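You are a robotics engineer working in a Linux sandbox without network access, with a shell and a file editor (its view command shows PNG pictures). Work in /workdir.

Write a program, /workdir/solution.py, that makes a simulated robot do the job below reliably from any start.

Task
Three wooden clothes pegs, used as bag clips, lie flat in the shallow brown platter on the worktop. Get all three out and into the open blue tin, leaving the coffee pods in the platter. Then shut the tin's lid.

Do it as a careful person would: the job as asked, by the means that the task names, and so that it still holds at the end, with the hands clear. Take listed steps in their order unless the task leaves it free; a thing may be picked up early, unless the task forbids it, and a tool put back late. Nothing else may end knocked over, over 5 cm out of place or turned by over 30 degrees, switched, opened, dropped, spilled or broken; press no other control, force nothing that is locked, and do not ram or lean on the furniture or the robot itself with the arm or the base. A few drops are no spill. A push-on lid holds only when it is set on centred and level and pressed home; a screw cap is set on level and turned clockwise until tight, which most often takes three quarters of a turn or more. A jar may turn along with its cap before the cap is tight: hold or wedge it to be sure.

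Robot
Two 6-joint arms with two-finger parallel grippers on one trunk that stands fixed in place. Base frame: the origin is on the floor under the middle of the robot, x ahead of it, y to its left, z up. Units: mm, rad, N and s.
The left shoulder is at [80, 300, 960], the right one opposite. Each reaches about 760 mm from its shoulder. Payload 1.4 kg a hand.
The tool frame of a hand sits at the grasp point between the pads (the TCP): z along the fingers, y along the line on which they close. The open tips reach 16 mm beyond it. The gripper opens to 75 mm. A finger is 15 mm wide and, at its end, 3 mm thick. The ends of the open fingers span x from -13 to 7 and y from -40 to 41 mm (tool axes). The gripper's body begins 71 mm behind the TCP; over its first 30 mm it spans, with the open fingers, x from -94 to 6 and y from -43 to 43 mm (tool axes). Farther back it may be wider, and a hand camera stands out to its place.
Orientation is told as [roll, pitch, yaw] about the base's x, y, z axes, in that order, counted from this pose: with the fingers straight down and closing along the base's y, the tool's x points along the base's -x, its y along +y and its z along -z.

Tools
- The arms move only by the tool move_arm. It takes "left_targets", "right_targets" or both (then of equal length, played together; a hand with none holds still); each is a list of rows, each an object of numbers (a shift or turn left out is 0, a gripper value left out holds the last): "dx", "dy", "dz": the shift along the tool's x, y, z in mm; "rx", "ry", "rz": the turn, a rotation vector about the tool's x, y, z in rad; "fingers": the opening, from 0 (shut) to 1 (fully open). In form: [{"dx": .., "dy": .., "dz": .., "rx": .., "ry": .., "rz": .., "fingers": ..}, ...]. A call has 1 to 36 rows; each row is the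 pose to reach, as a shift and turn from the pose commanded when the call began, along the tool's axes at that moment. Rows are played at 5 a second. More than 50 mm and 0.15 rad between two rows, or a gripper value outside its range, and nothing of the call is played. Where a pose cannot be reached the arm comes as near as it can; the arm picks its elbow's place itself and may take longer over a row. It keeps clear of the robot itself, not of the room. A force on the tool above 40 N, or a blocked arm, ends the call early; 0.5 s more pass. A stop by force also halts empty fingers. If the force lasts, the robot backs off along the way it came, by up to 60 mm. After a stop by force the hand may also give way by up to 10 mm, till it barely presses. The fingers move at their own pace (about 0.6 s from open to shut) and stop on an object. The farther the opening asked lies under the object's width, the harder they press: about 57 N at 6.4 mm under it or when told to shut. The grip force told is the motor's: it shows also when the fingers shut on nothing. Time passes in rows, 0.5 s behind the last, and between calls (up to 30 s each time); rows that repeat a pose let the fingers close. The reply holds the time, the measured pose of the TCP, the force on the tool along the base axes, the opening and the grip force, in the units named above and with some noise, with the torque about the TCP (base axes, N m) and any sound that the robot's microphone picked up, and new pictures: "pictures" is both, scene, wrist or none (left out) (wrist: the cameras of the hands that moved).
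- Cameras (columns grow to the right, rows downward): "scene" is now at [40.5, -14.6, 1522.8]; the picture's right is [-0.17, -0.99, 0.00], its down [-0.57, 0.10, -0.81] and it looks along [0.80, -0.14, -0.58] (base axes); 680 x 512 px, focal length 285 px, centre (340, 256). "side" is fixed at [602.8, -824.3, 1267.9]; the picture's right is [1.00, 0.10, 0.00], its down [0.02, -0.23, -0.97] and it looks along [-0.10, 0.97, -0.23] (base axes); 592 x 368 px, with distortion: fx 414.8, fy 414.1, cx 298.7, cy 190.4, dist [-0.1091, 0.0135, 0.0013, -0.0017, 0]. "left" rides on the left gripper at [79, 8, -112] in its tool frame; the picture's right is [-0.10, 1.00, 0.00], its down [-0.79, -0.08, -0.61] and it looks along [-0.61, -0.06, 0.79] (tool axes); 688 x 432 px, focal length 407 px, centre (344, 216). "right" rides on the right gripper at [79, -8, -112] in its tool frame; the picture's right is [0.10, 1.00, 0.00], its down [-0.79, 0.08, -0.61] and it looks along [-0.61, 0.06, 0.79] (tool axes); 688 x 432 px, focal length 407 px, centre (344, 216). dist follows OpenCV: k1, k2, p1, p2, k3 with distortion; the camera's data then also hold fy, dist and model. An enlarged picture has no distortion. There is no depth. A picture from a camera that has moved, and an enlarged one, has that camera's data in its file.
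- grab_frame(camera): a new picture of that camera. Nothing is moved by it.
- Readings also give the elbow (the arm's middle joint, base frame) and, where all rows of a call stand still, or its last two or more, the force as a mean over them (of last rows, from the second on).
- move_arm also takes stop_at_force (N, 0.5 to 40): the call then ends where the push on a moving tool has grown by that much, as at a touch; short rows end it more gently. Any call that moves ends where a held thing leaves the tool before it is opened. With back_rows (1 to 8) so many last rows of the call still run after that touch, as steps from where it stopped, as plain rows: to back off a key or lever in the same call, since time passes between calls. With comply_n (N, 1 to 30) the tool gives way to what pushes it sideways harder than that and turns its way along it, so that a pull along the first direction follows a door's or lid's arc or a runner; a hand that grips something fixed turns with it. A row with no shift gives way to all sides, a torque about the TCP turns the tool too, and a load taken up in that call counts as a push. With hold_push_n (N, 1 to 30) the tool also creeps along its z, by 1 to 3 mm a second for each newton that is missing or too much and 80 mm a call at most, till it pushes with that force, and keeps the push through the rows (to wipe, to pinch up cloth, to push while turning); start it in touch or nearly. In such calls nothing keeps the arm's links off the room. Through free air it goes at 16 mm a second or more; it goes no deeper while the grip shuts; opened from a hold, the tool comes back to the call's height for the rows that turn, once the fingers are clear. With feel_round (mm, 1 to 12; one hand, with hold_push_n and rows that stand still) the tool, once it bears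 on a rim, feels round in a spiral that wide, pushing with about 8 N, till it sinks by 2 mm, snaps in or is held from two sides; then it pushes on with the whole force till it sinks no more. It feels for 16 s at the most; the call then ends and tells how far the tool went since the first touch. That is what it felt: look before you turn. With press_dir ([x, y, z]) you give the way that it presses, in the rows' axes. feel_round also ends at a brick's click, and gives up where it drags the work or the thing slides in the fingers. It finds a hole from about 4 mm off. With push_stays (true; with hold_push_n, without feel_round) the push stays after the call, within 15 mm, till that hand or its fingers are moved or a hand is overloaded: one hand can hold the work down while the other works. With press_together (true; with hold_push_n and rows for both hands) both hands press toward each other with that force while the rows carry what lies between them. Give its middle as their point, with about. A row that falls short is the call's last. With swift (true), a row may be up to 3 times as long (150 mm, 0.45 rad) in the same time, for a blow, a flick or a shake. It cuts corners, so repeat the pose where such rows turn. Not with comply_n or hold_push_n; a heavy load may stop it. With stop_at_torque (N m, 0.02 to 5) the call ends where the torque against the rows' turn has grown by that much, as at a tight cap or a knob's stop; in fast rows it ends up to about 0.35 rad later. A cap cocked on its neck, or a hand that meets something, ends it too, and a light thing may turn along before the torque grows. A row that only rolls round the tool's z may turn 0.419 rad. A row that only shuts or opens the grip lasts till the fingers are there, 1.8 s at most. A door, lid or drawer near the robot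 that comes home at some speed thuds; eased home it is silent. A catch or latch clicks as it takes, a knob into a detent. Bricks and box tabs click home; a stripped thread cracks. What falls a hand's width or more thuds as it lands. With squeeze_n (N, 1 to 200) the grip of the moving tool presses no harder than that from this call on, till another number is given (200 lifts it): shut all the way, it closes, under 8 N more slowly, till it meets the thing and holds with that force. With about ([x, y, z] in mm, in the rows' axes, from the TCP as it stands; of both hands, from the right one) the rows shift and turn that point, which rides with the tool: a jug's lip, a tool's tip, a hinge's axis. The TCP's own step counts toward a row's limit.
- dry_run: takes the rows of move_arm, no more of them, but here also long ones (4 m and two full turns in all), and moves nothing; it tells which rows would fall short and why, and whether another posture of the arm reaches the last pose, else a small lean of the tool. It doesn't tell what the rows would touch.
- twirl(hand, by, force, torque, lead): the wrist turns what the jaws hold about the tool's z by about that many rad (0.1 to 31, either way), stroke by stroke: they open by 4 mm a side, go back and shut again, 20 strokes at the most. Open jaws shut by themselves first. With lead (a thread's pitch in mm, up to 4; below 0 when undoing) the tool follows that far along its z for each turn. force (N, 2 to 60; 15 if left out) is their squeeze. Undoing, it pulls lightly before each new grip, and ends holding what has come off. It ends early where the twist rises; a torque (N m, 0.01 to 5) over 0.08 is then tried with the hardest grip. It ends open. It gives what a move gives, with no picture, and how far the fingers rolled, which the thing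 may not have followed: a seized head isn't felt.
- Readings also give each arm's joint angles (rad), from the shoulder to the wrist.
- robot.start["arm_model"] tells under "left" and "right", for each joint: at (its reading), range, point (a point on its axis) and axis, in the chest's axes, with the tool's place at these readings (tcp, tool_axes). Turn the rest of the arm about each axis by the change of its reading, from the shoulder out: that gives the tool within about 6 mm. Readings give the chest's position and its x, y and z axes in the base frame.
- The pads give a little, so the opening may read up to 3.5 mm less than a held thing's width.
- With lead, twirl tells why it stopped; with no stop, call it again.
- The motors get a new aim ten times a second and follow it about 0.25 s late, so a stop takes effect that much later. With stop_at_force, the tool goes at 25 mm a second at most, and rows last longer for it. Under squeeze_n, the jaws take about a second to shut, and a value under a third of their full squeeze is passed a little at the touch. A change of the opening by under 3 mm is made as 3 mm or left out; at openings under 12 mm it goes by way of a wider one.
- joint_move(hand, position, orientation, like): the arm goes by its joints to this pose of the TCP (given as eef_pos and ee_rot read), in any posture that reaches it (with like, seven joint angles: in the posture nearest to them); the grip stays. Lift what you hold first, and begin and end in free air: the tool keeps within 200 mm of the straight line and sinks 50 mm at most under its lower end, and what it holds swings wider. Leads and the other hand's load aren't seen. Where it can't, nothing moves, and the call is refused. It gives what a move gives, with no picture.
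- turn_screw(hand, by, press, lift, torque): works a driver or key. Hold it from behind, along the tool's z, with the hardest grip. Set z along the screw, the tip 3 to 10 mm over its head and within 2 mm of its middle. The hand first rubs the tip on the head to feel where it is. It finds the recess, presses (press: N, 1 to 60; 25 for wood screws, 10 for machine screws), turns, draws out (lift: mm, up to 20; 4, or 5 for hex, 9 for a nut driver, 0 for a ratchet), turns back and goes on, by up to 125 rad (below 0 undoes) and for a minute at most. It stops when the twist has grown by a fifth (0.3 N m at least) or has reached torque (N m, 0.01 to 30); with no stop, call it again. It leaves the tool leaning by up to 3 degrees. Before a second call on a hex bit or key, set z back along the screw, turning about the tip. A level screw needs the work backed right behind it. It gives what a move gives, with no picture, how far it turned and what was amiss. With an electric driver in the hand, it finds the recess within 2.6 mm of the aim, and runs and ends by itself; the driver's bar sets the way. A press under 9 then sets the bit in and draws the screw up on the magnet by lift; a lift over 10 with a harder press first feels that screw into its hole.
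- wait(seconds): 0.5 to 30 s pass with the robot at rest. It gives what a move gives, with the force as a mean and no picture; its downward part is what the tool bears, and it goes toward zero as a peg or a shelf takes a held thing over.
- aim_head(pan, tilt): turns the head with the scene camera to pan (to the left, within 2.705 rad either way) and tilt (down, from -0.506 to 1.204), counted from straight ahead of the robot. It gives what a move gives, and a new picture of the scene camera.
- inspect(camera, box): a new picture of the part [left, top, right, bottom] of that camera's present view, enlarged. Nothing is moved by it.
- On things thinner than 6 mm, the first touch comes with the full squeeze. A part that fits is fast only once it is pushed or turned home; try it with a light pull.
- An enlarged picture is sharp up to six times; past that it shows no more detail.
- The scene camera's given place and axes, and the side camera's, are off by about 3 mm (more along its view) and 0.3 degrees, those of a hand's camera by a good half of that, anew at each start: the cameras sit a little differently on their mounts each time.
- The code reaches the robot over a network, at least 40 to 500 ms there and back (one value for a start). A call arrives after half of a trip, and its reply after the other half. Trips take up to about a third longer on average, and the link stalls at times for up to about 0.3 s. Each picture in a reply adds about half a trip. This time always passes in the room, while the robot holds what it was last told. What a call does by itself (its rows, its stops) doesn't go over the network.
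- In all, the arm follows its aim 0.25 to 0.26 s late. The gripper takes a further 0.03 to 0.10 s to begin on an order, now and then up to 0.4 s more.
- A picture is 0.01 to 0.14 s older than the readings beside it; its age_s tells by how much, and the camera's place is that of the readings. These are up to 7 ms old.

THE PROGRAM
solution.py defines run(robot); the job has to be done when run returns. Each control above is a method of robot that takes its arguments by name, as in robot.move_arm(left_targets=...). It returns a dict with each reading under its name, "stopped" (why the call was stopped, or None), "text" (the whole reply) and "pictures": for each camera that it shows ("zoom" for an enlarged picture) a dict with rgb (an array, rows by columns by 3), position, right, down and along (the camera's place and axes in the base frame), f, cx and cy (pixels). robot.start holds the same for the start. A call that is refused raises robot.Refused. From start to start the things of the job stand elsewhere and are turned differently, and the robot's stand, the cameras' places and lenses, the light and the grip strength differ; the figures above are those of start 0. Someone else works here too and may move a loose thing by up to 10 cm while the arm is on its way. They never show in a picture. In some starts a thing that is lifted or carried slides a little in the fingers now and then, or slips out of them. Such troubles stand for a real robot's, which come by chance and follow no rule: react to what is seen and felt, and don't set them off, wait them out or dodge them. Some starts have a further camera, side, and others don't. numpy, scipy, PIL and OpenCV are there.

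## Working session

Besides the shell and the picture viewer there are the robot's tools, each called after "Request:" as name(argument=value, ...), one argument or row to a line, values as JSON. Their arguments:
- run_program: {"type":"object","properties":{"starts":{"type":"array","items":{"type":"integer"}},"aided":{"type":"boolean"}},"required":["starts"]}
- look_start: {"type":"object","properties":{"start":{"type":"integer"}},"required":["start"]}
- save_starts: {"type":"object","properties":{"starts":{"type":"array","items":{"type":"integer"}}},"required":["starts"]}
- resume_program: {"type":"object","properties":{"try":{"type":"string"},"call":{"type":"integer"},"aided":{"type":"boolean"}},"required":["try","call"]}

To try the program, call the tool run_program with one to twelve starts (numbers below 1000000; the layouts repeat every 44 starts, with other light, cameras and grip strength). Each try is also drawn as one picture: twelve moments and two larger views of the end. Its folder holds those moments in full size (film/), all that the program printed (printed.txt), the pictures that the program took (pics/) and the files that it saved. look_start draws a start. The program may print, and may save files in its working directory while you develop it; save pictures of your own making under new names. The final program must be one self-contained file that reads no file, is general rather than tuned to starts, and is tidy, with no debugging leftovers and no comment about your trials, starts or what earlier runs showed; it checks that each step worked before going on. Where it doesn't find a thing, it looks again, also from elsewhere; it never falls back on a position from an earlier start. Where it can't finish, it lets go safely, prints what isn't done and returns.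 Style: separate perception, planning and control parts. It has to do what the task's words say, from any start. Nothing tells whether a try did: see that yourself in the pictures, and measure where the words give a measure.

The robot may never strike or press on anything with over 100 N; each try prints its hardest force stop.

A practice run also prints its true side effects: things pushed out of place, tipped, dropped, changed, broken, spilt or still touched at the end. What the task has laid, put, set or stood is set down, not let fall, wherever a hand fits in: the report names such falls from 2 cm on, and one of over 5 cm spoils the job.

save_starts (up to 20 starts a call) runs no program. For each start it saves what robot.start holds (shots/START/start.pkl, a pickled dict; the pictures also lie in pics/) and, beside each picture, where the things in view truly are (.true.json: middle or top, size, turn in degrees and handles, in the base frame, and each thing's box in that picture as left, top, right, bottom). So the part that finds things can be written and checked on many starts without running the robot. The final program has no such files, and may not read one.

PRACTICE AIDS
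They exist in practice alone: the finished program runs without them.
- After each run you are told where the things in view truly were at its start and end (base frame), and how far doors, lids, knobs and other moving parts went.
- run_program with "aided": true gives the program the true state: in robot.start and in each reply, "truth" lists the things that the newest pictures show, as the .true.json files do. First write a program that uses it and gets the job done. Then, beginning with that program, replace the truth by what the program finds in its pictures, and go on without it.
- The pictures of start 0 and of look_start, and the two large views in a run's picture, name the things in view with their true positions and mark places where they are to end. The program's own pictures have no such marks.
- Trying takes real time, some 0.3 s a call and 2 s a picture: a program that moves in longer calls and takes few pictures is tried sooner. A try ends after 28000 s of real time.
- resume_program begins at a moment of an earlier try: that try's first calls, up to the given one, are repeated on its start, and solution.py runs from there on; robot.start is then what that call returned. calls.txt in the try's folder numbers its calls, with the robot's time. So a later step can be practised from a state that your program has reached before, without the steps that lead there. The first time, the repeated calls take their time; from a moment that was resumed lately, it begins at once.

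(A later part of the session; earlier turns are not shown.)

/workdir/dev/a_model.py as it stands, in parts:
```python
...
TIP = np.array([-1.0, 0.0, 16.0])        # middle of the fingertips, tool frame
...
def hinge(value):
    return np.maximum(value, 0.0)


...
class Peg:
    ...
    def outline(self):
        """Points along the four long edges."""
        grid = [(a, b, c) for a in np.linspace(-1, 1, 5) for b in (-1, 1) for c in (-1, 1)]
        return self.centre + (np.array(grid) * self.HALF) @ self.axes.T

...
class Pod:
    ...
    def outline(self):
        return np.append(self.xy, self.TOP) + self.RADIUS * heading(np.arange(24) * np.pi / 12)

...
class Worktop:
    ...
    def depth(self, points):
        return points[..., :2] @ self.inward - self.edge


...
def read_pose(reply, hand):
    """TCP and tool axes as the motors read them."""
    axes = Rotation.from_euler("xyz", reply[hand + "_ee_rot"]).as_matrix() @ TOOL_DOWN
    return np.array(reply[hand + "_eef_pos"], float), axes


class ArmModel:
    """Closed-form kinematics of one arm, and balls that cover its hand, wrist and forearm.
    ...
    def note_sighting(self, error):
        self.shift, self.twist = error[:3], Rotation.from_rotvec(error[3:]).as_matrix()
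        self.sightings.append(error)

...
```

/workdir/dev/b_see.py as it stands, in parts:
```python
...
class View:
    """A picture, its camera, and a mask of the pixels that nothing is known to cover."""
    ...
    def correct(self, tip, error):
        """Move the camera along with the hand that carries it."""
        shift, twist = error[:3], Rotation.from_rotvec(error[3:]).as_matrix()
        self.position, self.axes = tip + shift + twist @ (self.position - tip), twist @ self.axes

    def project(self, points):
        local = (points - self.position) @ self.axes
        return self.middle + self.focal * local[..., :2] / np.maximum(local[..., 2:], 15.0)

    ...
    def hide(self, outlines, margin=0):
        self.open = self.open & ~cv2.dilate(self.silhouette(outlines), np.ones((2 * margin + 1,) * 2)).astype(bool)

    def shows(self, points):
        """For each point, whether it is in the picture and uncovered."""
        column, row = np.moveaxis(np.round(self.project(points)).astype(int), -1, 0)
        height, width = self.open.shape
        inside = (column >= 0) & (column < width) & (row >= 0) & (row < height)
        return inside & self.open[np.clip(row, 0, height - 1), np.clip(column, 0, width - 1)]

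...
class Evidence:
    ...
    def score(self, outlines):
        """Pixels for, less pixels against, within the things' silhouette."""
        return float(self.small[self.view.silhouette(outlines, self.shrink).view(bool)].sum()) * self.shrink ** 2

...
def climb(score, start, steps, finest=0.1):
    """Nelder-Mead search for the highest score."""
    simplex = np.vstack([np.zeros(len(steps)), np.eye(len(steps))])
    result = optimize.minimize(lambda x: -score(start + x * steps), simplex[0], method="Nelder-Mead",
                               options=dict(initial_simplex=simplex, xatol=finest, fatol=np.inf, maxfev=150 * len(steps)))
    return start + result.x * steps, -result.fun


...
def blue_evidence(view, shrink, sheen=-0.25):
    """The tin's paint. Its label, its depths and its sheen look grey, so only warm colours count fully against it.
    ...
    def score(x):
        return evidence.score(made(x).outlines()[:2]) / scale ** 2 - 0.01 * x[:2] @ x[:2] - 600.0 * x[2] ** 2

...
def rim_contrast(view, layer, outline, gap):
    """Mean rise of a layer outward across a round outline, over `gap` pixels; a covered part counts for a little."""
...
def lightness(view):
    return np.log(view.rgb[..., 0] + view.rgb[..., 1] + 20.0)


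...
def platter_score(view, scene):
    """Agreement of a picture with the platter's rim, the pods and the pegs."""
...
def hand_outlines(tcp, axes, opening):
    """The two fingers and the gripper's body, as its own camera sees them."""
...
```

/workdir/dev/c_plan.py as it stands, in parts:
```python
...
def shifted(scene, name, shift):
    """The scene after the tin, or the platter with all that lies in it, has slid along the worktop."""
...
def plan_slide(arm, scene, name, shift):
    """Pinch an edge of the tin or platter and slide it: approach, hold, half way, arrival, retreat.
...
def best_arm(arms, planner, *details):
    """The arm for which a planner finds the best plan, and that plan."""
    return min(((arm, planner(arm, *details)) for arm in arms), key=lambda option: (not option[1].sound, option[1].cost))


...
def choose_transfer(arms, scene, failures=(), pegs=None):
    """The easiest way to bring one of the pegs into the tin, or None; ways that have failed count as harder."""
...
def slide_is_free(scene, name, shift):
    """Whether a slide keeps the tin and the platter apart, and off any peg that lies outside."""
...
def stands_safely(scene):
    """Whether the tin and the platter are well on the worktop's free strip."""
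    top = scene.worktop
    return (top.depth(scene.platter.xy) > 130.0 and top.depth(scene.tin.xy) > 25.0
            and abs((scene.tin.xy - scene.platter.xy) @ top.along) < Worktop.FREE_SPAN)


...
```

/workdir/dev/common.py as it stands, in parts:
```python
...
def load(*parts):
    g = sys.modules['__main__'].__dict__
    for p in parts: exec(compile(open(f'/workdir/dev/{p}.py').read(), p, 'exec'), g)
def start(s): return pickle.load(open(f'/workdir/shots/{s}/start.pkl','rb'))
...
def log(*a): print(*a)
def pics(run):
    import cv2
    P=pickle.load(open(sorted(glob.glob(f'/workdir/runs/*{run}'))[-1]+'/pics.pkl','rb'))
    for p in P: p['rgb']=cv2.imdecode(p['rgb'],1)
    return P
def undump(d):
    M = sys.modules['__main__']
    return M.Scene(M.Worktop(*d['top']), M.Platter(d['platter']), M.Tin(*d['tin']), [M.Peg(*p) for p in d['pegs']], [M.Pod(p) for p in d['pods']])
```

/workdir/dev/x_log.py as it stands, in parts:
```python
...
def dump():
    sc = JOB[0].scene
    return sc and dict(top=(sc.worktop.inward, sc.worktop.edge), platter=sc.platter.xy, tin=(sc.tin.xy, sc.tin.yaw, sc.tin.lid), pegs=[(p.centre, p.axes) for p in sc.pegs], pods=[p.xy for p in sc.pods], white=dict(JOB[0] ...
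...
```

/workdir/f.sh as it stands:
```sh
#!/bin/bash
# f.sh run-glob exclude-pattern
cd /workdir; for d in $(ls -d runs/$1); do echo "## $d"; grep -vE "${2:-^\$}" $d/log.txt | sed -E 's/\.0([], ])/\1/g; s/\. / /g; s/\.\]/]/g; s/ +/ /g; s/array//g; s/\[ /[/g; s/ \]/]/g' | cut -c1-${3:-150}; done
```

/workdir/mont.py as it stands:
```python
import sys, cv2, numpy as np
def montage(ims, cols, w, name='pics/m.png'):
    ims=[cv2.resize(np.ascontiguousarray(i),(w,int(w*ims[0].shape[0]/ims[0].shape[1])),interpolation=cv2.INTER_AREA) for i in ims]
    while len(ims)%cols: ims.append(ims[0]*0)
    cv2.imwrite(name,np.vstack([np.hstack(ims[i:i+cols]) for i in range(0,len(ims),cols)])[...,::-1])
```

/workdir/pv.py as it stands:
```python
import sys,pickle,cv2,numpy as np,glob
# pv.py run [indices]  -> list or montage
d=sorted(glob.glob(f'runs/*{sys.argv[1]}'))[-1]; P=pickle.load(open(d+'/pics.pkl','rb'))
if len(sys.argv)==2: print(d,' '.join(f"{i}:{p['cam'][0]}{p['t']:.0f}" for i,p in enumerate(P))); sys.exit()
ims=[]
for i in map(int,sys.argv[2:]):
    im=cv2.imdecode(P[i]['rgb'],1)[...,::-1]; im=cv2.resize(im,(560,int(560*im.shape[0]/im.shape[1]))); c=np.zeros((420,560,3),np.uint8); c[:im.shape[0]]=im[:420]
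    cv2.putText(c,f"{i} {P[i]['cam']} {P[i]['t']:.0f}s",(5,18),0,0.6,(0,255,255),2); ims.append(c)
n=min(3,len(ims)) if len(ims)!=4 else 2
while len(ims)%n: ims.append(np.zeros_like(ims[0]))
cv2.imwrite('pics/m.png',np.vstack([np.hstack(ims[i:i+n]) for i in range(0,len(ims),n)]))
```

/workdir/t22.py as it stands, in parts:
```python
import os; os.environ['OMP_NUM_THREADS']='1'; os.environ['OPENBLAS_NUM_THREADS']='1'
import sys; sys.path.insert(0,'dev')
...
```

```bash
cd /workdir && A=""; B=""; for L in 0 8 13 16 17 22 27 36 39; do for s in 1 2 3; do A="$A $L:$s"; B="$B $L:1$s"; done; done; (timeout 560 python3 t_sim.py $A > data/sim_c.txt &  timeout 560 python3 t_sim.py $B > data/sim_d.txt; wait); cat data/sim_c.txt data/sim_d.txt; grep -c . data/sim_a.txt data/sim_b.txt; grep -E "STUCK|NO" data/sim_a.txt data/sim_b.txt
```

```text
0 1 tin [554.  -1.] 10 pl [ 760. -130.] r0/73 r13/86 r6/100 L102 16s
0 2 tin [ 553. -118.] -16 pl [ 760. -130.] r14/37 St[-8, -126] r1/35 r0/36 L24 20s
0 3 tin [ 555. -127.] -20 pl [ 760. -130.] r81/72 St[-10, -126] r15/37 r14/35 L34 15s
8 1 tin [600.  85.] 171 pl [810.  20.] St[-5, 210] Sp[-115, 0] l0/72 l0/70 l26/120 L67 59s
8 2 tin [599. -32.] 145 pl [810.  20.] St[-4, -126] Sp[-95, 0] r8/40 r10/40 r49/41 L126 15s
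8 3 tin [601. -41.] 141 pl [810.  20.] St[-6, -168] Sp[-95, 0] r23/73 r49/66 r9/73 L123 40s
13 1 tin [638. 144.] -33 pl [ 860. -130.] St[0, -84] Sp[-95, 0] r2/102 r1/105 r6/101 L312 NOLID 32s
13 2 tin [637.  27.] -59 pl [ 860. -130.] Sp[-95, 0] r5/104 r1/108 r9/105 L395 24s
13 3 tin [688. 108.] -37 pl [ 860. -130.] St[-43, -42] Sp[-95, 0] r1/111 r4/110 r9/109 L776 NOLID 31s
16 1 tin [541. -20.] 109 pl [ 760. -130.] r25/39 r24/74 r9/74 L50 9s
16 2 tin [ 540. -137.] 83 pl [ 760. -130.] r5/28 r81/36 St[0, 84] r9/38 L9 8s
16 3 tin [ 542. -146.] 79 pl [ 760. -130.] r9/39 St[0, -126] r8/30 r12/30 L16 9s
17 1 tin [548. 172.] 132 pl [ 760. -130.] r1/105 r0/107 r6/104 L8 15s
17 2 tin [547.  55.] 106 pl [ 760. -130.] r7/71 r25/71 r55/71 L58 16s
17 3 tin [598. 136.] 128 pl [ 760. -130.] r1/113 r7/112 r9/111 L72 16s
22 1 tin [584. 102.] -152 pl [810.  20.] St[0, 126] Sp[-115, 0] l18/32 l2/41 l0/40 L56 35s
22 2 tin [590. 133.] -155 pl [810.  20.] St[0, 84] Sp[-95, 0] l34/32 l3/38 l1/38 L35 15s
22 3 tin [585. -24.] 178 pl [810.  20.] St[0, -168] Sp[-135, 0] r1/120 r8/110 r12/122 L133 70s
27 1 tin [ 665. -119.] -34 pl [ 728. -346.] r0/104 r1/104 r12/100 L248 17s
27 2 tin [ 560. -251.] -29 pl [ 728. -346.] r154/43 St[-79, -40] r2/32 r10/32 L25 8s
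27 3 tin [ 646. -130.] -30 pl [ 728. -346.] r3/97 r0/104 r45/104 L266 14s
36 1 tin [ 676. -104.] 126 pl [ 728. -346.] r2/111 r6/111 r4/113 L294 16s
36 2 tin [ 571. -211.] 142 pl [ 728. -346.] r4/35 r122/40 St[54, 65] r13/73 L10 11s
36 3 tin [ 657. -115.] 130 pl [ 728. -346.] r1/105 r0/119 r10/113 L152 16s
39 1 tin [538. 214.] 166 pl [760. 170.] l105/31 l195/36 St[0, -84] l45/37 L7 8s
39 2 tin [537.  97.] 140 pl [760. 170.] l10/62 l215/39 St[0, 84] l47/30 L21 9s
39 3 tin [539.  88.] 136 pl [760. 170.] l0/64 l36/64 St[0, 126] l12/29 L29 15s
0 11 tin [ 540. -127.] -15 pl [ 760. -130.] r16/31 St[0, -84] r0/36 r17/35 L24 12s
0 12 tin [554.  -7.] 11 pl [ 760. -130.] r3/90 r2/99 r6/100 L38 17s
0 13 tin [546.  15.] 9 pl [ 760. -130.] r3/72 r2/73 r1/73 L24 13s
8 11 tin [586. -41.] 146 pl [810.  20.] St[0, -126] Sp[-95, 0] r6/38 r19/36 r2/38 L77 23s
8 12 tin [600.  79.] 172 pl [810.  20.] St[-5, 210] Sp[-115, 0] l0/70 l0/68 l23/68 L103 42s
8 13 tin [592. 101.] 170 pl [810.  20.] St[0, 126] Sp[-95, 0] l0/38 l0/73 l13/70 L39 18s
13 11 tin [689.  24.] -43 pl [ 860. -130.] St[-44, 0] Sp[-50, 0] r2/116 r17/116 r54/110 L558 31s
13 12 tin [675. 125.] -46 pl [ 860. -130.] St[-30, -42] Sp[-95, 0] r1/111 r2/110 r7/109 L629 NOLID 28s
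13 13 tin [689. 121.] -30 pl [ 860. -130.] St[-44, -42] Sp[-95, 0] r1/106 r0/107 r5/104 L280 36s
16 11 tin [543.  -5.] 98 pl [ 760. -130.] r0/39 r14/40 r7/41 L18 10s
16 12 tin [541. -26.] 110 pl [ 760. -130.] r41/41 r44/73 r29/74 L71 13s
16 13 tin [ 561. -141.] 82 pl [ 760. -130.] r5/38 r197/41 St[-16, -84] r36/30 L10 7s
17 11 tin [534.  46.] 107 pl [ 760. -130.] r11/41 r6/41 r2/41 L42 10s
17 12 tin [585. 153.] 119 pl [ 760. -130.] r2/110 r1/110 r6/109 L15 14s
17 13 tin [599. 149.] 135 pl [ 760. -130.] St[-54, 0] r0/103 r1/105 r5/101 L42 23s
22 11 tin [586. 117.] -163 pl [810.  20.] St[0, 84] Sp[-115, 0] l46/64 l4/73 l8/72 L75 44s
22 12 tin [584.  96.] -151 pl [810.  20.] St[0, 84] Sp[-95, 0] l3/35 l37/36 l2/38 L62 15s
22 13 tin [618. -50.] 179 pl [810.  20.] St[-23, -126] Sp[-95, 0] r11/104 r10/74 r8/121 L122 26s
27 11 tin [ 582. -220.] -51 pl [ 728. -346.] r93/38 St[-75, -44] r1/31 r32/31 L16 10s
27 12 tin [ 678. -124.] -21 pl [ 728. -346.] r1/102 r0/108 r10/103 L643 NOLID 19s
27 13 tin [ 647. -117.] -23 pl [ 728. -346.] r1/74 r3/85 r12/85 L232 14s
36 11 tin [ 669. -142.] 110 pl [ 728. -346.] r1/73 r3/88 r10/88 L169 14s
36 12 tin [ 689. -109.] 139 pl [ 728. -346.] r0/120 r3/120 r14/119 L482 NOLID 17s
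36 13 tin [ 658. -102.] 137 pl [ 728. -346.] r1/103 r0/106 r5/105 L151 17s
39 11 tin [540. 229.] 155 pl [760. 170.] l51/35 l61/34 l340/33 L7 4s
39 12 tin [538. 208.] 167 pl [760. 170.] l166/30 St[0, 84] l4/32 l1/33 L6 15s
39 13 tin [572.  62.] 137 pl [760. 170.] l2/71 l7/71 l443/66 L52 7s
data/sim_a.txt:44
data/sim_b.txt:44
```

```bash
cd /workdir && cat > t20.py <<'E'
import os; os.environ['OMP_NUM_THREADS']=os.environ['OPENBLAS_NUM_THREADS']='1'
import sys; sys.path.insert(0,'dev')
from common import *
load('a_model','b_see','c_plan')
P=pics('039_start140'); d=P[-1]['scene']; sc=undump(d); st=start(8)
arms=[ArmModel(st,h) for h in ('left','right')]
for a in arms:
    for e in d['err'][a.hand]: a.note_sighting(e)
print(sc.tin, sc.platter, sc.worktop)
top=sc.worktop
forward = -top.inward * hinge(top.depth(sc.tin.xy) - 60.0)
for aside in np.arange(-7,8)*42.0:
    sh=top.along*aside+forward
    now=shifted(sc,'tin',sh)
    pl=[plan_slide(a,sc,'tin',sh) for a in arms]
    s=f"{aside:.0f} free {slide_is_free(sc,'tin',sh)} safe {stands_safely(now)} slide {[(p.sound,round(p.cost)) for p in pl]} pfree {[slide_is_free(now,'platter',-top.inward*p) for p in (50,95,115,135)]}"
    for p in (95,135):
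        n2=shifted(now,'platter',-top.inward*p)
        T=[choose_transfer(arms,replace(n2,pegs=[g])) for g in n2.pegs]
        s+=f" | {p} {[t and (t.arm.hand[0],round(t.grasp.cost),round(t.release.drop)) for t in T]} {best_arm(arms,plan_slide,now,'platter',-top.inward*p)[1].sound}"
    print(s,flush=True)
E
time python3 t20.py
```

```text
Tin(xy=array([615.8,  95.7]), yaw=np.float64(-3.133320579290059), lid=np.float64(1.8325957145940461)) Platter(xy=array([808.31,  19.62])) Worktop(inward=array([ 1., -0.]), edge=np.float64(532.310302734375))
-294 free True safe True slide [(np.False_, 2857), (np.False_, 2970)] pfree [True, True, True, True] | 95 [('r', 5, 119), ('r', 5, 123), ('r', 5, 126)] True | 135 [('r', 6, 123), ('r', 8, 119), ('r', 4, 123)] True
-252 free True safe True slide [(np.True_, 639), (np.False_, 1111)] pfree [True, False, False, False] | 95 [('r', 22, 108), ('r', 11, 119), None] True | 135 [('r', 0, 116), ('r', 8, 104), ('r', 24, 104)] True
-210 free True safe True slide [(np.True_, 256), (np.True_, 24)] pfree [False, False, False, False] | 95 [('r', 9, 112), ('r', 5, 108), None] True | 135 [('r', 5, 109), ('r', 8, 116), None] True
-168 free True safe True slide [(np.True_, 102), (np.True_, 11)] pfree [False, False, False, False] | 95 [('l', 300, 126), ('l', 2, 122), None] True | 135 [('l', 513, 121), ('r', 4, 112), None] True
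-126 free True safe True slide [(np.True_, 93), (np.True_, 9)] pfree [False, False, False, False] | 95 [None, ('l', 295, 126), None] True | 135 [None, ('l', 708, 110), None] True
-84 free True safe True slide [(np.True_, 94), (np.True_, 7)] pfree [False, False, False, False] | 95 [None, None, ('r', 318, 122)] True | 135 [None, None, None] True
-42 free True safe True slide [(np.True_, 97), (np.True_, 3)] pfree [False, False, False, False] | 95 [None, None, ('r', 7, 120)] True | 135 [None, None, ('l', 10, 121)] True
0 free True safe True slide [(np.True_, 84), (np.True_, 9)] pfree [False, False, False, False] | 95 [('r', 17, 115), None, ('r', 7, 121)] True | 135 [('r', 17, 117), None, ('r', 1, 122)] True
42 free True safe True slide [(np.True_, 79), (np.True_, 21)] pfree [False, False, False, False] | 95 [('l', 1, 119), ('l', 14, 120), ('l', 61, 104)] True | 135 [('l', 3, 105), ('l', 17, 107), ('l', 24, 115)] True
84 free True safe True slide [(np.False_, 3839), (np.True_, 18)] pfree [True, False, False, False] | 95 [('l', 17, 107), ('l', 7, 123), None] True | 135 [('l', 1, 120), ('l', 1, 123), None] True
126 free True safe True slide [(np.False_, 3838), (np.True_, 17)] pfree [True, True, True, True] | 95 [('l', 1, 122), None, None] True | 135 [('l', 6, 120), ('l', 2, 124), None] True
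168 free True safe True slide [(np.False_, 3838), (np.True_, 16)] pfree [True, True, True, True] | 95 [None, None, None] True | 135 [None, None, None] True
210 free True safe True slide [(np.False_, 3838), (np.False_, 3194)] pfree [True, True, True, True] | 95 [None, None, None] True | 135 [None, None, None] True
252 free True safe False slide [(np.False_, 3838), (np.False_, 22027)] pfree [True, True, True, True] | 95 [('l', 17, 120), ('l', 7, 121), None] True | 135 [('l', 6, 121), ('l', 2, 120), ('l', 24, 120)] True
294 free True safe False slide [(np.False_, 3838), (np.False_, 68836)] pfree [True, True, True, True] | 95 [('l', 1, 120), ('l', 7, 121), None] True | 135 [('l', 0, 120), ('l', 0, 117), ('l', 10, 74)] True
real	3m56.825s
user	3m49.098s
sys	0m4.461s
```

```bash
cd /workdir && cat ov.py; python3 pv.py 039_start135 | head -40
```

```text
import sys; sys.path.insert(0,'dev')
from common import *
from mont import montage
load('a_model','b_see','c_plan')
# ov.py run:i[:r] ...  overlay of the believed scene (using the hand error as of the next picture)
ims=[]; C={}
for a in sys.argv[2:]:
    r,i,*o=a.split(':'); i=int(i); P=C.setdefault(r,None) or pics(r); C[r]=P; p=P[i]; im=p['rgb'].copy()
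    d=p['scene'] or next(q['scene'] for q in P if q['scene'])
    if not o:
        sc=undump(d); v=View(p,np.ones(3))
        if p['cam'] in('left','right'):
            tcp,ax=read_pose(p['reply'],p['cam']); v.correct(tcp+ax@TIP,(P[min(i+1,len(P)-1)]['scene']['err'][p['cam']] or [np.zeros(6)])[-1])
        for pts in sc.tin.outlines()+[sc.platter.outline()]+[q.outline() for q in sc.pods]+[x for q in sc.pegs for x in q.faces()]:
            cv2.polylines(im,[cv2.convexHull(np.round(np.clip(v.project(pts),-5e3,5e3)).astype(np.int32))],True,(0,255,0))
        e=np.append(sc.worktop.inward*sc.worktop.edge,WORKTOP_Z)+np.outer(np.linspace(-400,400,9),np.append(sc.worktop.along,0))
        if p['cam']=='scene': cv2.polylines(im,[np.round(v.project(e)).astype(np.int32)],False,(255,0,255))
    im=cv2.resize(im,(680,int(680*im.shape[0]/im.shape[1]))); c=np.zeros((480,680,3),np.uint8); c[:im.shape[0]]=im[:480]
    cv2.putText(c,f"{r[-7:]} {i} {p['cam']} {p['t']:.0f}s",(5,22),0,0.7,(255,255,0),2); ims.append(c)
n=int(sys.argv[1]); montage(ims,n,min(680,1560//n))
runs/039_start135 0:s6 1:z6 2:z6 3:l6 4:r6 5:z22 6:z23 7:z25 8:z26 9:z27 10:z29 11:z30 12:l32 13:z39 14:z40 15:z42 16:z43 17:z44 18:z46 19:z47 20:s51 21:z51 22:z51 23:z65 24:z66 25:z68 26:z69 27:z70 28:z72 29:z73 30:l75 31:z82 32:z83 33:z84 34:z85 35:z87 36:z88 37:z90 38:s94 39:z94 40:z94 41:z107 42:z108 43:z110 44:z111 45:z112 46:z114 47:z115 48:z116 49:l118 50:z124 51:z126 52:z127 53:z128 54:z130 55:z131 56:z132 57:s136 58:z136 59:z136 60:z149 61:z150 62:z151 63:z153 64:z154 65:z155 66:z157 67:z158 68:l160 69:z165 70:z166 71:z168 72:z169 73:z170 74:z172 75:z173 76:s178 77:z178 78:z178 79:z191 80:z192 81:z193 82:z194 83:z196 84:z197 85:z198 86:z200 87:l201 88:z228 89:z229 90:z230 91:z232 92:z233 93:z235 94:z236 95:z237 96:l237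 97:z240 98:z241 99:z256 100:z272 101:z273 102:z275 103:s278 104:z278 105:z278 106:z289 107:z290 108:z292 109:z293 110:z294 111:z296 112:z297 113:z298 114:z300 115:l300 116:z327 117:z328 118:z330 119:z331 120:z332 121:z334 122:z335 123:l335 124:z338 125:z339 126:z352 127:z369 128:z370 129:z372 130:s375 131:z375 132:z375 133:r385 134:z413 135:z415 136:r416 137:z418 138:z420 139:z421 140:z428 141:z440 142:z441 143:s448 144:z448 145:z448 146:z456 147:z458 148:z459 149:l459 150:z463 151:z464 152:z465 153:z466 154:z468 155:z487 156:s491 157:z491 158:z491
```

```bash
cd /workdir && python3 ov.py 2 039_start135:22 039_start135:12:r 039_start135:30:r 039_start135:87 039_start135:115 039_start135:133
```

```text
(no output)
```

View /workdir/pics/m.png

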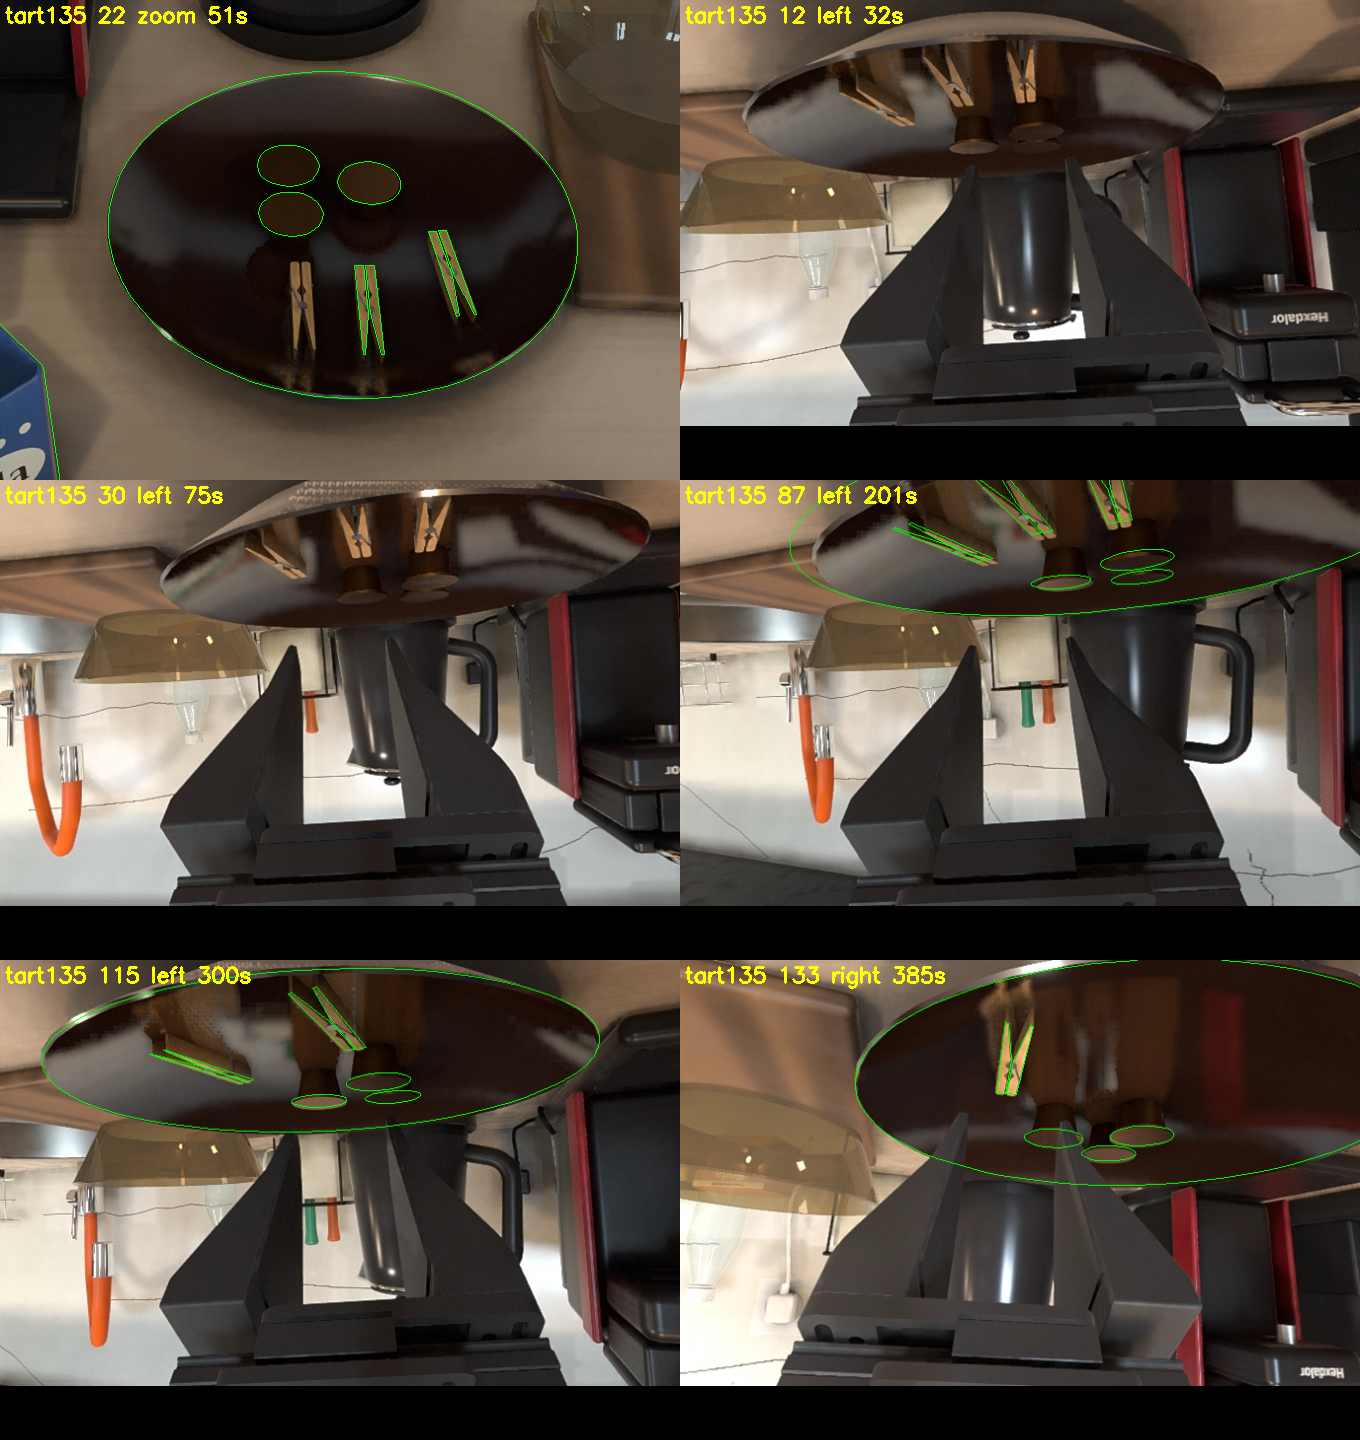

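```bash
cd /workdir && cat > t21.py <<'E'
import os; os.environ['OMP_NUM_THREADS']=os.environ['OPENBLAS_NUM_THREADS']='1'
import sys; sys.path.insert(0,'dev')
from common import *
load('a_model','b_see','c_plan'); cv2.setNumThreads(1)
np.set_printoptions(precision=1)
def prep(p):
    d=p['scene']; sc=undump(d); h=p['cam']; v=View(p,d['white'][h]); tcp,ax=read_pose(p['reply'],h)
    v.hide(hand_outlines(tcp,ax,p['reply'][h+'_grip_width']),3); v.open&=blue_evidence(v,1).layer<=0
    return sc,v,tcp+ax@TIP,d['err'][h]
def sh(tip,score,earlier,usual,w,spreads,pop=45,it=55):
    usual=np.array(usual)*(0.7 if earlier else 1.0); expected=np.median(earlier,0) if earlier else np.zeros(6)
    def loss(x):
        e=expected+x*usual; t=Rotation.from_rotvec(e[3:]).as_matrix()
        return w*x@x-score(lambda q: tip+(q-tip-e[:3])@t)
    r=np.random.default_rng(0)
    R=[optimize.differential_evolution(loss,[(-3.6,3.6)]*6,init=r.normal(scale=s,size=(pop,6)),maxiter=it,tol=0,recombination=0.9,polish=False,seed=0) for s in spreads]
    return [(expected+q.x*usual,-q.fun) for q in R]
if __name__=='__main__':
  P=pics('039_start135')
  for i in (12,30,49,68,87):
    for usual,w in (([7,7,8,.045,.045,.045],60),([10,10,8,.045,.045,.045],60)):
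        sc,v,tip,earlier=prep(P[i]); s=platter_score(v,sc); out=[]
        for e,f in sh(tip,s,earlier,usual,w,(0.7,1.7,1.2,2.0)):
            sc,v,tip,_=prep(P[i]); v.correct(tip,e)
            out.append(f"{np.round(e[:3]).astype(int)}{np.round(np.degrees(e[3:])).astype(int)} {f:.0f} {rim_contrast(v,lightness(v),sc.platter.outline(),6.0):.2f}")
        print(i,usual[0],' | '.join(out),flush=True)
E
time python3 t21.py
```

```text
12 7 [-4 -4 -2][-4 -2  1] 2298 0.31 | [-23  -5   7][ 0 -3  1] 2631 0.47 | [ 5 -8 -1][-5  1  0] 2197 0.17 | [-2 -4 -2][-5  0  1] 2298 0.24
12 10 [ 1 -5 -5][-5 -1  0] 2290 0.27 | [-23  -5   7][ 0 -3  1] 2985 0.47 | [-23  -5   7][ 0 -3  1] 2981 0.47 | [-7 -3  8][-1 -1  0] 2256 0.19
30 7 [-11  -2   8][-3  0  1] 1574 0.25 | [-13  -2   9][-3  0  1] 1596 0.25 | [-25  -6   5][ 0 -4  1] 2171 0.44 | [-25  -6   6][ 0 -3  1] 2166 0.45
30 10 [-25  -6   6][ 0 -3  1] 2597 0.44 | [-14   0   5][-3 -1 -1] 1733 0.28 | [-26  -6   6][ 0 -3  1] 2596 0.45 | [-25  -6   6][ 0 -3  1] 2598 0.45
49 7 [-7 -1  9][-3  1  1] 2544 0.26 | [-5  0  8][-3  1  1] 2527 0.26 | [-14  -5   6][ 0 -3  2] 2663 0.28 | [-13  -4   5][ 0 -3  1] 2665 0.27
49 10 [-24  -4   7][ 0 -3  1] 3074 0.39 | [-25  -4   7][ 0 -3  1] 3058 0.41 | [-24  -5   7][ 1 -3  1] 3028 0.38 | [-23  -5   7][ 1 -3  1] 2955 0.36
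68 7 [ 13 -17   5][-3  2  4] 3254 0.22 | [-1 -6 16][0 1 4] 3109 0.32 | [ 10 -10   2][-3  1  1] 3338 0.24 | [ 5 -1  5][-4  2 -1] 3253 0.23
68 10 [ 6 -1  5][-4  2  0] 3293 0.23 | [ 14 -17   3][-3  2  4] 3558 0.23 | [ 21 -17   0][-2  1  2] 3585 0.24 | [ 13 -14   4][ 1 -2 -1] 3393 0.27
87 7 [1 0 6][-3  1 -1] 3230 0.29 | [-9 -3  5][-1 -3  1] 3297 0.34 | [-10  -2   5][ 0 -3  1] 3290 0.35 | [-10  -2   5][ 0 -3  1] 3291 0.34
87 10 [-1  0  7][-2  1  0] 3211 0.28 | [-14  -3   6][ 0 -3  1] 3397 0.37 | [-15  -2   7][ 0 -3  0] 3353 0.33 | [-10  -2   5][-1 -3  1] 3342 0.33
real	1m29.145s
user	1m27.722s
sys	0m0.313s
```

```bash
cd /workdir && cat > t22.py <<'E'
import sys; sys.path.insert(0,'dev')
from common import *
import re
load('a_model','b_see','c_plan')
np.set_printoptions(precision=1)
first,later,items=[],[],[]
for d in sorted(glob.glob('runs/02[139]*')+glob.glob('runs/039*')):
    if not os.path.exists(d+'/pics.pkl'): continue
    P=pickle.load(open(d+'/pics.pkl','rb')); L=[l for l in open(d+'/log.txt') if ' sight ' in l]
    H=[(i,p) for i,p in enumerate(P) if p['cam'] in('left','right') and p['scene'] and p['cam'] in p['scene']['white']]
    if len(H)!=len(L): print(d,len(H),len(L)); continue
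    for (i,p),l in zip(H,L):
        m=re.search(r'sight (\w+) \[(.*?)\] \[(.*?)\] ([-\d.]+)',l); e=np.array((m[2]+' '+m[3]).split(),float); ea=p['scene']['err'][p['cam']]
        if ea:
            x=np.median(ea,0); x[3:]=np.degrees(x[3:]); later.append(e-x)
        else: first.append(e)
        if m[1]=='platter': items.append(dict(p,run=d[5:],i=i,e=e,agree=float(m[4])))
for n,a in (('first',first),('later',later)):
    a=np.array(a); print(n,len(a),'mean',a.mean(0),'sd',a.std(0),'max',np.abs(a).max(0))
print(len(items),np.percentile([q['agree'] for q in items],[0,2,5,10,25,50,75]).round(2).tolist())
pickle.dump(items,open('data/plsight.pkl','wb'))
E
python3 t22.py
```

```text
first 70 mean [-1.4 -0.5 -2.3  0.4 -0.1  0.1] sd [6.  5.1 6.3 2.4 1.9 1.5] max [17.  14.  16.   5.3  4.4  4. ]
later 310 mean [ 0.5 -0.4  0.9 -0.1 -0.5  0.1] sd [4.7 3.7 4.6 1.1 2.  1.6] max [17.8 12.  14.4  3.1  6.5  6.5]
181 [0.24, 0.29, 0.34, 0.37, 0.41, 0.45, 0.49]
```

```bash
cd /workdir && ./f.sh '039_start133' 'viewpoint|found' 130 | sed -n 1,200p | awk '$1>=150 && $1<=480'; python3 pv.py 039_start133 | tr ' ' '\n' | grep -E ':(r|l|s)' | tr '\n' ' '
```

```text
156 scene [434.8 32.8] -53 105 [650.8 -30] [[602, -5], [594, -46]] 1 stowed 1
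156 peg right [593.7 -45.7 891] 0 28 185 39
171 sight platter [-2 6 6] [1.5 -3.9 2] 0.63 [3698, 3712]
171 confirm 0.72 [-0 0.3 0] 0.59
171 refit [-0 0.3 0] 1 True 23 [0.8 0.3 0.6 0 23.6 0.6]
180 tracked 5 [1 1 7] [1 1 7] [-1 -1 -7]
191 touch True [3.8 2.8 -1.2]
194 grip 0.0
201 tracked 5 [4 5 14] [4 4 13] [1 -1 10]
201 Setback: the fingers did not get the peg
212 lookout right [626.6 -17.8 891.9] True 20 [534.3 -66.6 1028.9 0.7 0.4 0.8]
222 sight platter [-3 2 3] [0.6 -5.2 0.9] 0.57 [2346, 2346]
234 scene [435.3 32.9] -52 105 [651 -30.9] [[601, -6], [606, -75]] 2 stowed 1
234 peg right [606.5 -75.2 891] 0 1 191 40
245 sight platter [-3 6 6] [1.2 -4.1 1.4] 0.45 [3404, 3407]
245 confirm 0.69 [-0 0 0] 0.55
245 refit [-0 0 0] 0 True 1 [0 0.1 0.7 0 25.7 0.7]
256 tracked 5 [2 2 7] [1 2 5] [1 -1 -6]
266 touch True [1.2 -0.5 -1.5]
269 grip 11.3
274 tracked 5 [5 4 14] [5 4 14] [1 2 10]
292 sight tin [-6 13 12] [1.5 -3.1 -0.2] 0.89 [30700, 30697]
292 release True 169 drop 39
322 tracked 21 [2 1 2] [2 1 2] [0 1 -4]
322 deep [1.6 0.7 1.6] 11.3
324 opened 19.3
338 tracked 11 [1 1 7] [1 1 2] [-1 1 7]
344 tracked 6 [0 1 2] [0 1 1] [-1 2 6]
353 scene [438.3 33.8] -51 105 [650.6 -30.4] [[601, -5]] 2 stowed 2
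353 peg right [601 -5.3 891] -21 175 232 39
368 sight platter [-3 7 6] [1.2 -4.5 0.7] 0.51 [2526, 2526]
368 confirm 0.47 [0.9 0 0] 0.34
368 refit [0.9 0 0] 0 True 193 [-19.4 6.7 0.8 0.2 53 0.7]
378 tracked 6 [2 2 6] [2 1 5] [2 2 -6]
382 ! 298 right hand out of reach, approached as far as the arm can: row 1 (row 1: the arm is stretched; short by 5 mm and 0 rad)
386 touch True [0.3 0.7 7.7]
389 grip 0.0
397 tracked 6 [3 1 14] [1 1 1] [-4 0 1]
397 Setback: the fingers did not get the peg
408 lookout left [630 -15.3 891.8] True 21 [483.2 64.7 1106.7 0.6 0.3 1.6]
418 sight platter [-3 4 1] [1.4 -0.9 0.5] 0.51 [2111, 2114]
428 scene [438.1 34] -51 105 [650.8 -30.5] [[599, -7]] 3 stowed 2
428 peg right [599.3 -6.5 891] 20 146 221 39
440 sight platter [-4 7 7] [1 -4.7 0.8] 0.47 [3286, 3286]
440 confirm 0.75 [-1.5 -0.1 0] 0.54
440 refit [-1.5 -0.1 0] 0 True 147 [19.9 0.5 0.8 0.1 31.9 0.7]
451 tracked 5 [2 1 5] [1 1 4] [2 2 -5]
462 touch True [3.7 1.9 -1]
464 grip 11.2
470 tracked 5 [7 3 17] [3 2 10] [-1 -0 6]
0:s7 3:l7 4:r7 9:r21 15:r44 25:r90 31:s156 39:r171 43:s212 49:r222 55:r245 66:r292 73:s353 80:r368 83:s408 88:l418 94:r440 105:r488 112:s552 119:r567 127:s619 
```

```bash
cd /workdir && python3 ov.py 2 039_start133:33 039_start133:39 039_start133:45 039_start133:49 039_start133:55 039_start133:80; grep -h -B8 "fingers did not get the peg" runs/02[139]*/log.txt runs/039*/log.txt | grep -E "touch|grip|refit|Setback" | cut -c1-110
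```

```text
18   refit [-0.2 -0.   0. ] 0 True 1 [18.7  0.   0.7 -0.  50.   0.7]
33   touch True [7.3 2.  8.7]
36   grip 0.0
43 Setback: the fingers did not get the peg
244   refit [0. 0. 0.] 0 True 78 [-21.4  -0.2   0.9  -0.   22.8   0.9]
261   touch True [ 1.9 -0.2 -2.3]
264   grip 11.5
271 Setback: the fingers did not get the peg
213   refit [0. 0. 0.] 0 True 302 [21.3 -0.3  0.8  0.2 39.4  0.7]
226   touch True [ 0.  -0.1 -0.8]
229   grip 0.0
235 Setback: the fingers did not get the peg
254   refit [-6.3 -0.2  0. ] 0 True 248 [-15.9   0.5   0.7   0.2  18.1   0.8]
267   touch True [-0.3  0.6 -3.1]
269   grip 0.0
275 Setback: the fingers did not get the peg
283   refit [-3.4 -0.   0. ] 0 True 308 [-19.4   0.5   0.9   0.2   2.9   0.9]
297   touch True [ 2.  -1.2  3.5]
300   grip 0.0
305 Setback: the fingers did not get the peg
33   refit [0.  0.2 0. ] 0 True 5 [-19.3   0.1   0.8  -0.   26.8   0.8]
48   touch True [ 0.9  0.1 -1.7]
51   grip 0.0
57 Setback: the fingers did not get the peg
1162   refit [-2.1  9.8  0. ] 0 True 10 [21.   1.8  0.6 -0.  69.3  0.6]
1188   touch True [16.  21.4  8.1]
1192   grip 0.0
1197 Setback: the fingers did not get the peg
125   refit [3.3 0.  0. ] -1 True 5 [-21.   -0.2   0.9  -0.   26.8   0.9]
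142   touch True [ 2.9 -2.2 -1.3]
144   grip 0.0
151 Setback: the fingers did not get the peg
33   refit [ 1.3 -0.   0. ] 0 True 3 [-1.6 -0.1  0.9 -0.  29.5  0.8]
51   touch True [ 5.8 -3.7 -0.4]
53   grip 0.2
60 Setback: the fingers did not get the peg
28   refit [-1.7  0.4  0. ] 1 True 0 [-19.    0.    0.7  -0.   17.5   0.7]
44   touch True [ 0.8 -0.1 -2.4]
46   grip 0.0
53 Setback: the fingers did not get the peg
171   refit [-0.   0.3  0. ] 1 True 23 [ 0.8  0.3  0.6  0.  23.6  0.6]
191   touch True [ 3.8  2.8 -1.2]
194   grip 0.0
201 Setback: the fingers did not get the peg
368   refit [0.9 0.  0. ] 0 True 193 [-19.4   6.7   0.8   0.2  53.    0.7]
386   touch True [0.3 0.7 7.7]
389   grip 0.0
397 Setback: the fingers did not get the peg
```

View /workdir/pics/m.png

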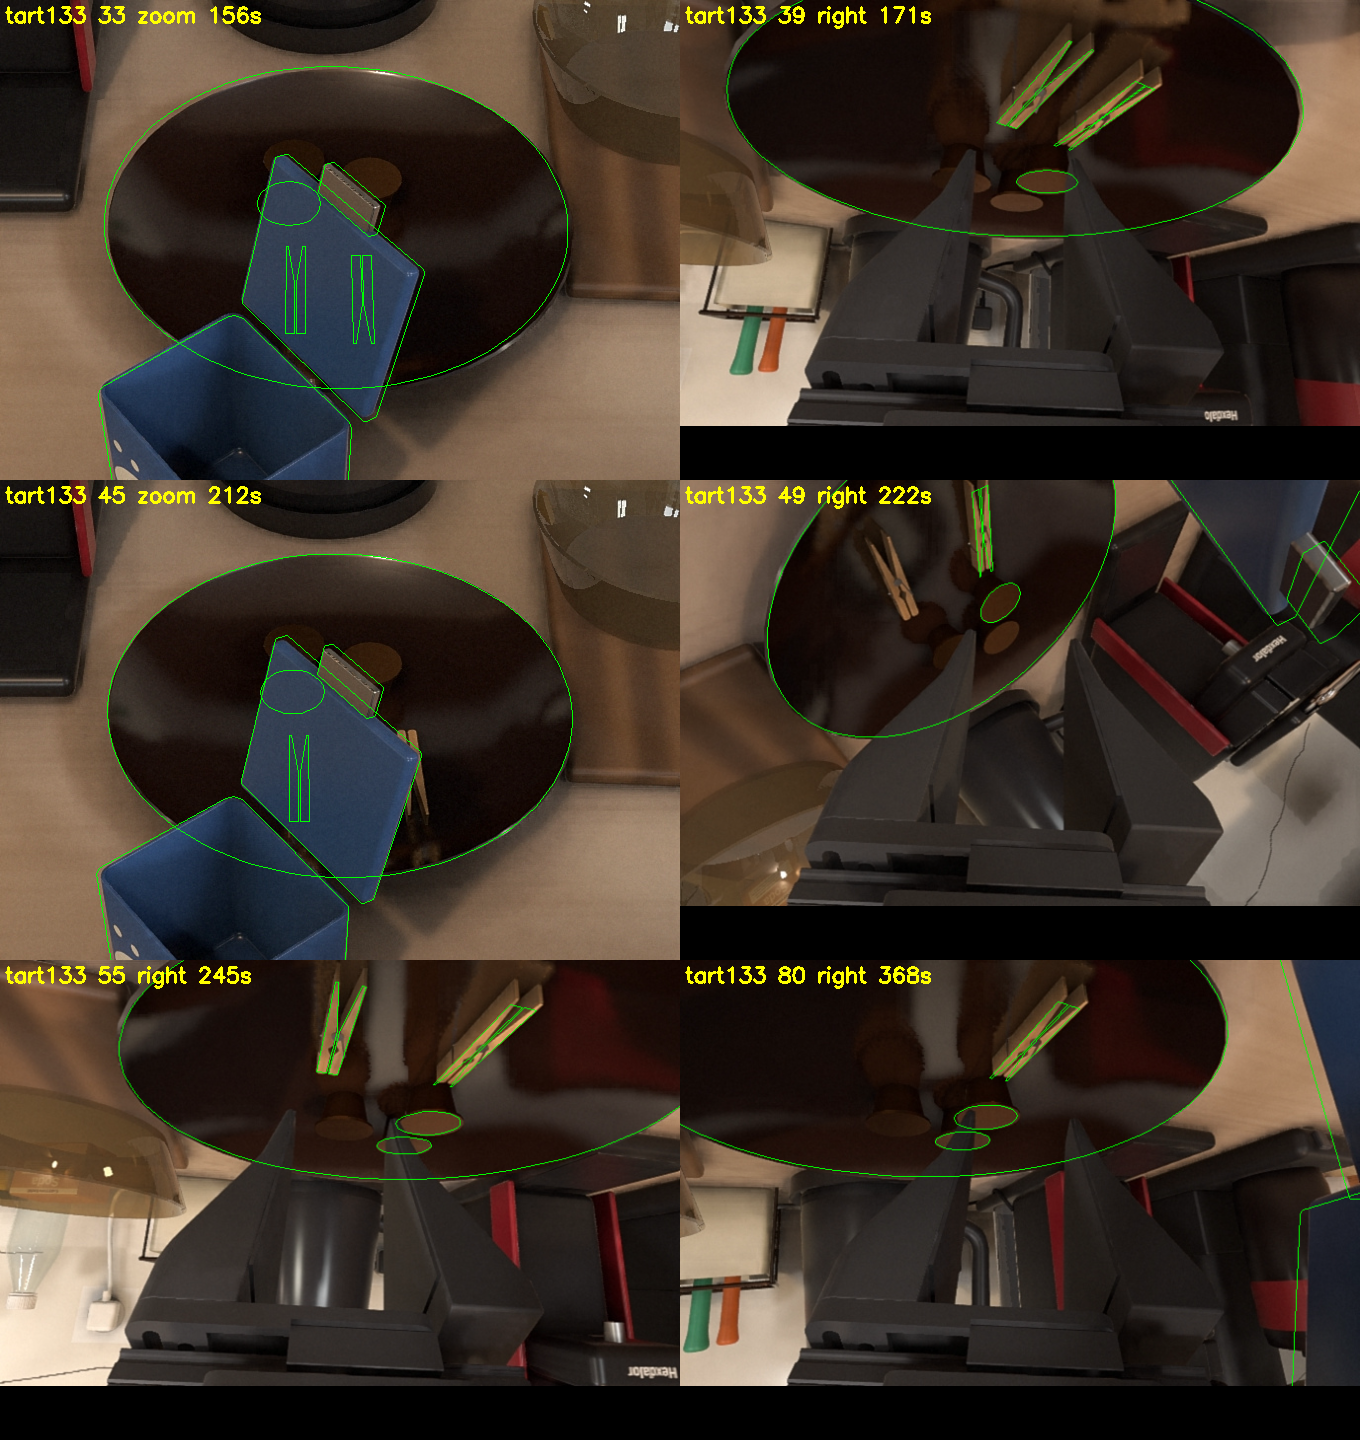

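```bash
cd /workdir && cat > t23.py <<'E'
from t21 import *
I=pickle.load(open('data/plsight.pkl','rb'))
def samples(v,layer,outline,gap):
    px=v.project(outline); n=(np.roll(px,1,0)-np.roll(px,-1,0))@np.array([[0,1.],[-1,0]])
    n*=np.sign((n*(px-px.mean(0))).sum())/np.linalg.norm(n,axis=1,keepdims=True)
    a,b=cv2.remap(layer,(px+gap/2*np.array([-n,n])).astype(np.float32),None,cv2.INTER_LINEAR); return b-a, v.shows(outline)
def M(v):
    L=cv2.GaussianBlur(lightness(v),(0,0),1.5); lg=cv2.GaussianBlur(np.log(v.rgb+10),(0,0),1.5)
    def signed(o): d,s=samples(v,L,o,6); return np.tanh(d/0.5),s
    def uns(o): d,s=samples(v,lg,o,6); return np.tanh(np.linalg.norm(d,axis=-1)/0.6),s
    def uns3(o): d,s=samples(v,lg,o,6); return np.tanh(np.linalg.norm(d,axis=-1)/0.3),s
    def s2(o): d,s=samples(v,L,o,6); return np.tanh(d/0.2),s
    def mix(o): a,s=signed(o); b,_=uns(o); return 0.5*(a+b),s
    def mix2(o): a,s=s2(o); b,_=uns3(o); return 0.5*(a+b),s
    def mx(o): d,s=samples(v,L,o,6); return np.maximum(np.tanh(d/0.3),0.5*np.tanh(-d/0.3)),s
    return dict(signed=signed,s2=s2,uns=uns,uns3=uns3,mix=mix,mix2=mix2,mx=mx)
import __main__; rng=np.random.default_rng(0); R={}
for q in I[::2]+[q for q in I if q['run'].endswith('135')][:4]:
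    p=dict(q,rgb=cv2.imdecode(q['rgb'],1)); sc,v,tip,ea=prep(p); e=q['e'].copy(); e[3:]=np.radians(e[3:])
    if q['run'].endswith('135') and q['cam']=='left': e=np.array([-24,-5,6.5,0,-0.052,0.017])
    rim=sc.platter.outline()
    def br(e): return tip+(rim-tip-e[:3])@Rotation.from_rotvec(e[3:]).as_matrix()
    S=rng.normal(size=(400,6))*[8,8,8,.03,.03,.03]; S=[x for x in S if np.median(np.linalg.norm(v.project(br(e+x))-v.project(br(e)),axis=1))>8]
    for n,f in M(v).items():
        def val(e): a,s=f(br(e)); return a[s].mean() if s.sum()>5 else 0
        x,t=climb(val,e,np.array([1,1,1,.004,.004,.004]),0.2); o=np.array([val(e+x) for x in S]); R.setdefault(n,[]).append((t,o.mean(),o.max(),(t-o.mean())/o.std(),(t-o.max())/(t-o.mean())))
np.set_printoptions(precision=2)
for n,r in R.items(): r=np.array(r); print(n,'med',np.median(r,0),'p5',np.percentile(r,5,0),'135',r[-4:].mean(0), 'p95 max',np.percentile(r[:,2],95).round(2))
E
sed -i 's/^load(/import __main__\nload(/' t21.py; sed -i 's/^from t21 import \*/exec(open("t21.py").read().split("if __name__")[0])/' t23.py; time python3 t23.py
```

```text
signed med [0.52 0.06 0.38 4.6  0.3 ] p5 [0.38 0.01 0.26 3.24 0.05] 135 [0.44 0.03 0.31 4.37 0.33] p95 max 0.61
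s2 med [0.66 0.09 0.51 3.97 0.27] p5 [0.52 0.   0.35 2.56 0.  ] 135 [0.56 0.04 0.42 3.89 0.27] p95 max 0.82
uns med [0.81 0.37 0.68 4.52 0.27] p5 [0.74 0.34 0.59 3.42 0.06] 135 [0.77 0.4  0.64 4.65 0.34] p95 max 0.81
uns3 med [0.93 0.53 0.83 3.89 0.23] p5 [0.88 0.48 0.75 2.89 0.01] 135 [0.91 0.56 0.81 4.07 0.28] p95 max 0.93
mix med [0.64 0.22 0.51 4.87 0.32] p5 [0.53 0.18 0.4  3.42 0.07] 135 [0.57 0.21 0.47 4.56 0.28] p95 max 0.7
mix2 med [0.78 0.31 0.63 4.32 0.29] p5 [0.67 0.26 0.53 2.97 0.03] 135 [0.7  0.3  0.58 4.24 0.29] p95 max 0.86
mx med [0.72 0.3  0.6  4.6  0.28] p5 [0.61 0.26 0.5  3.24 0.04] 135 [0.65 0.3  0.54 4.49 0.31] p95 max 0.79
real	1m4.651s
user	1m3.200s
sys	0m0.430s
```

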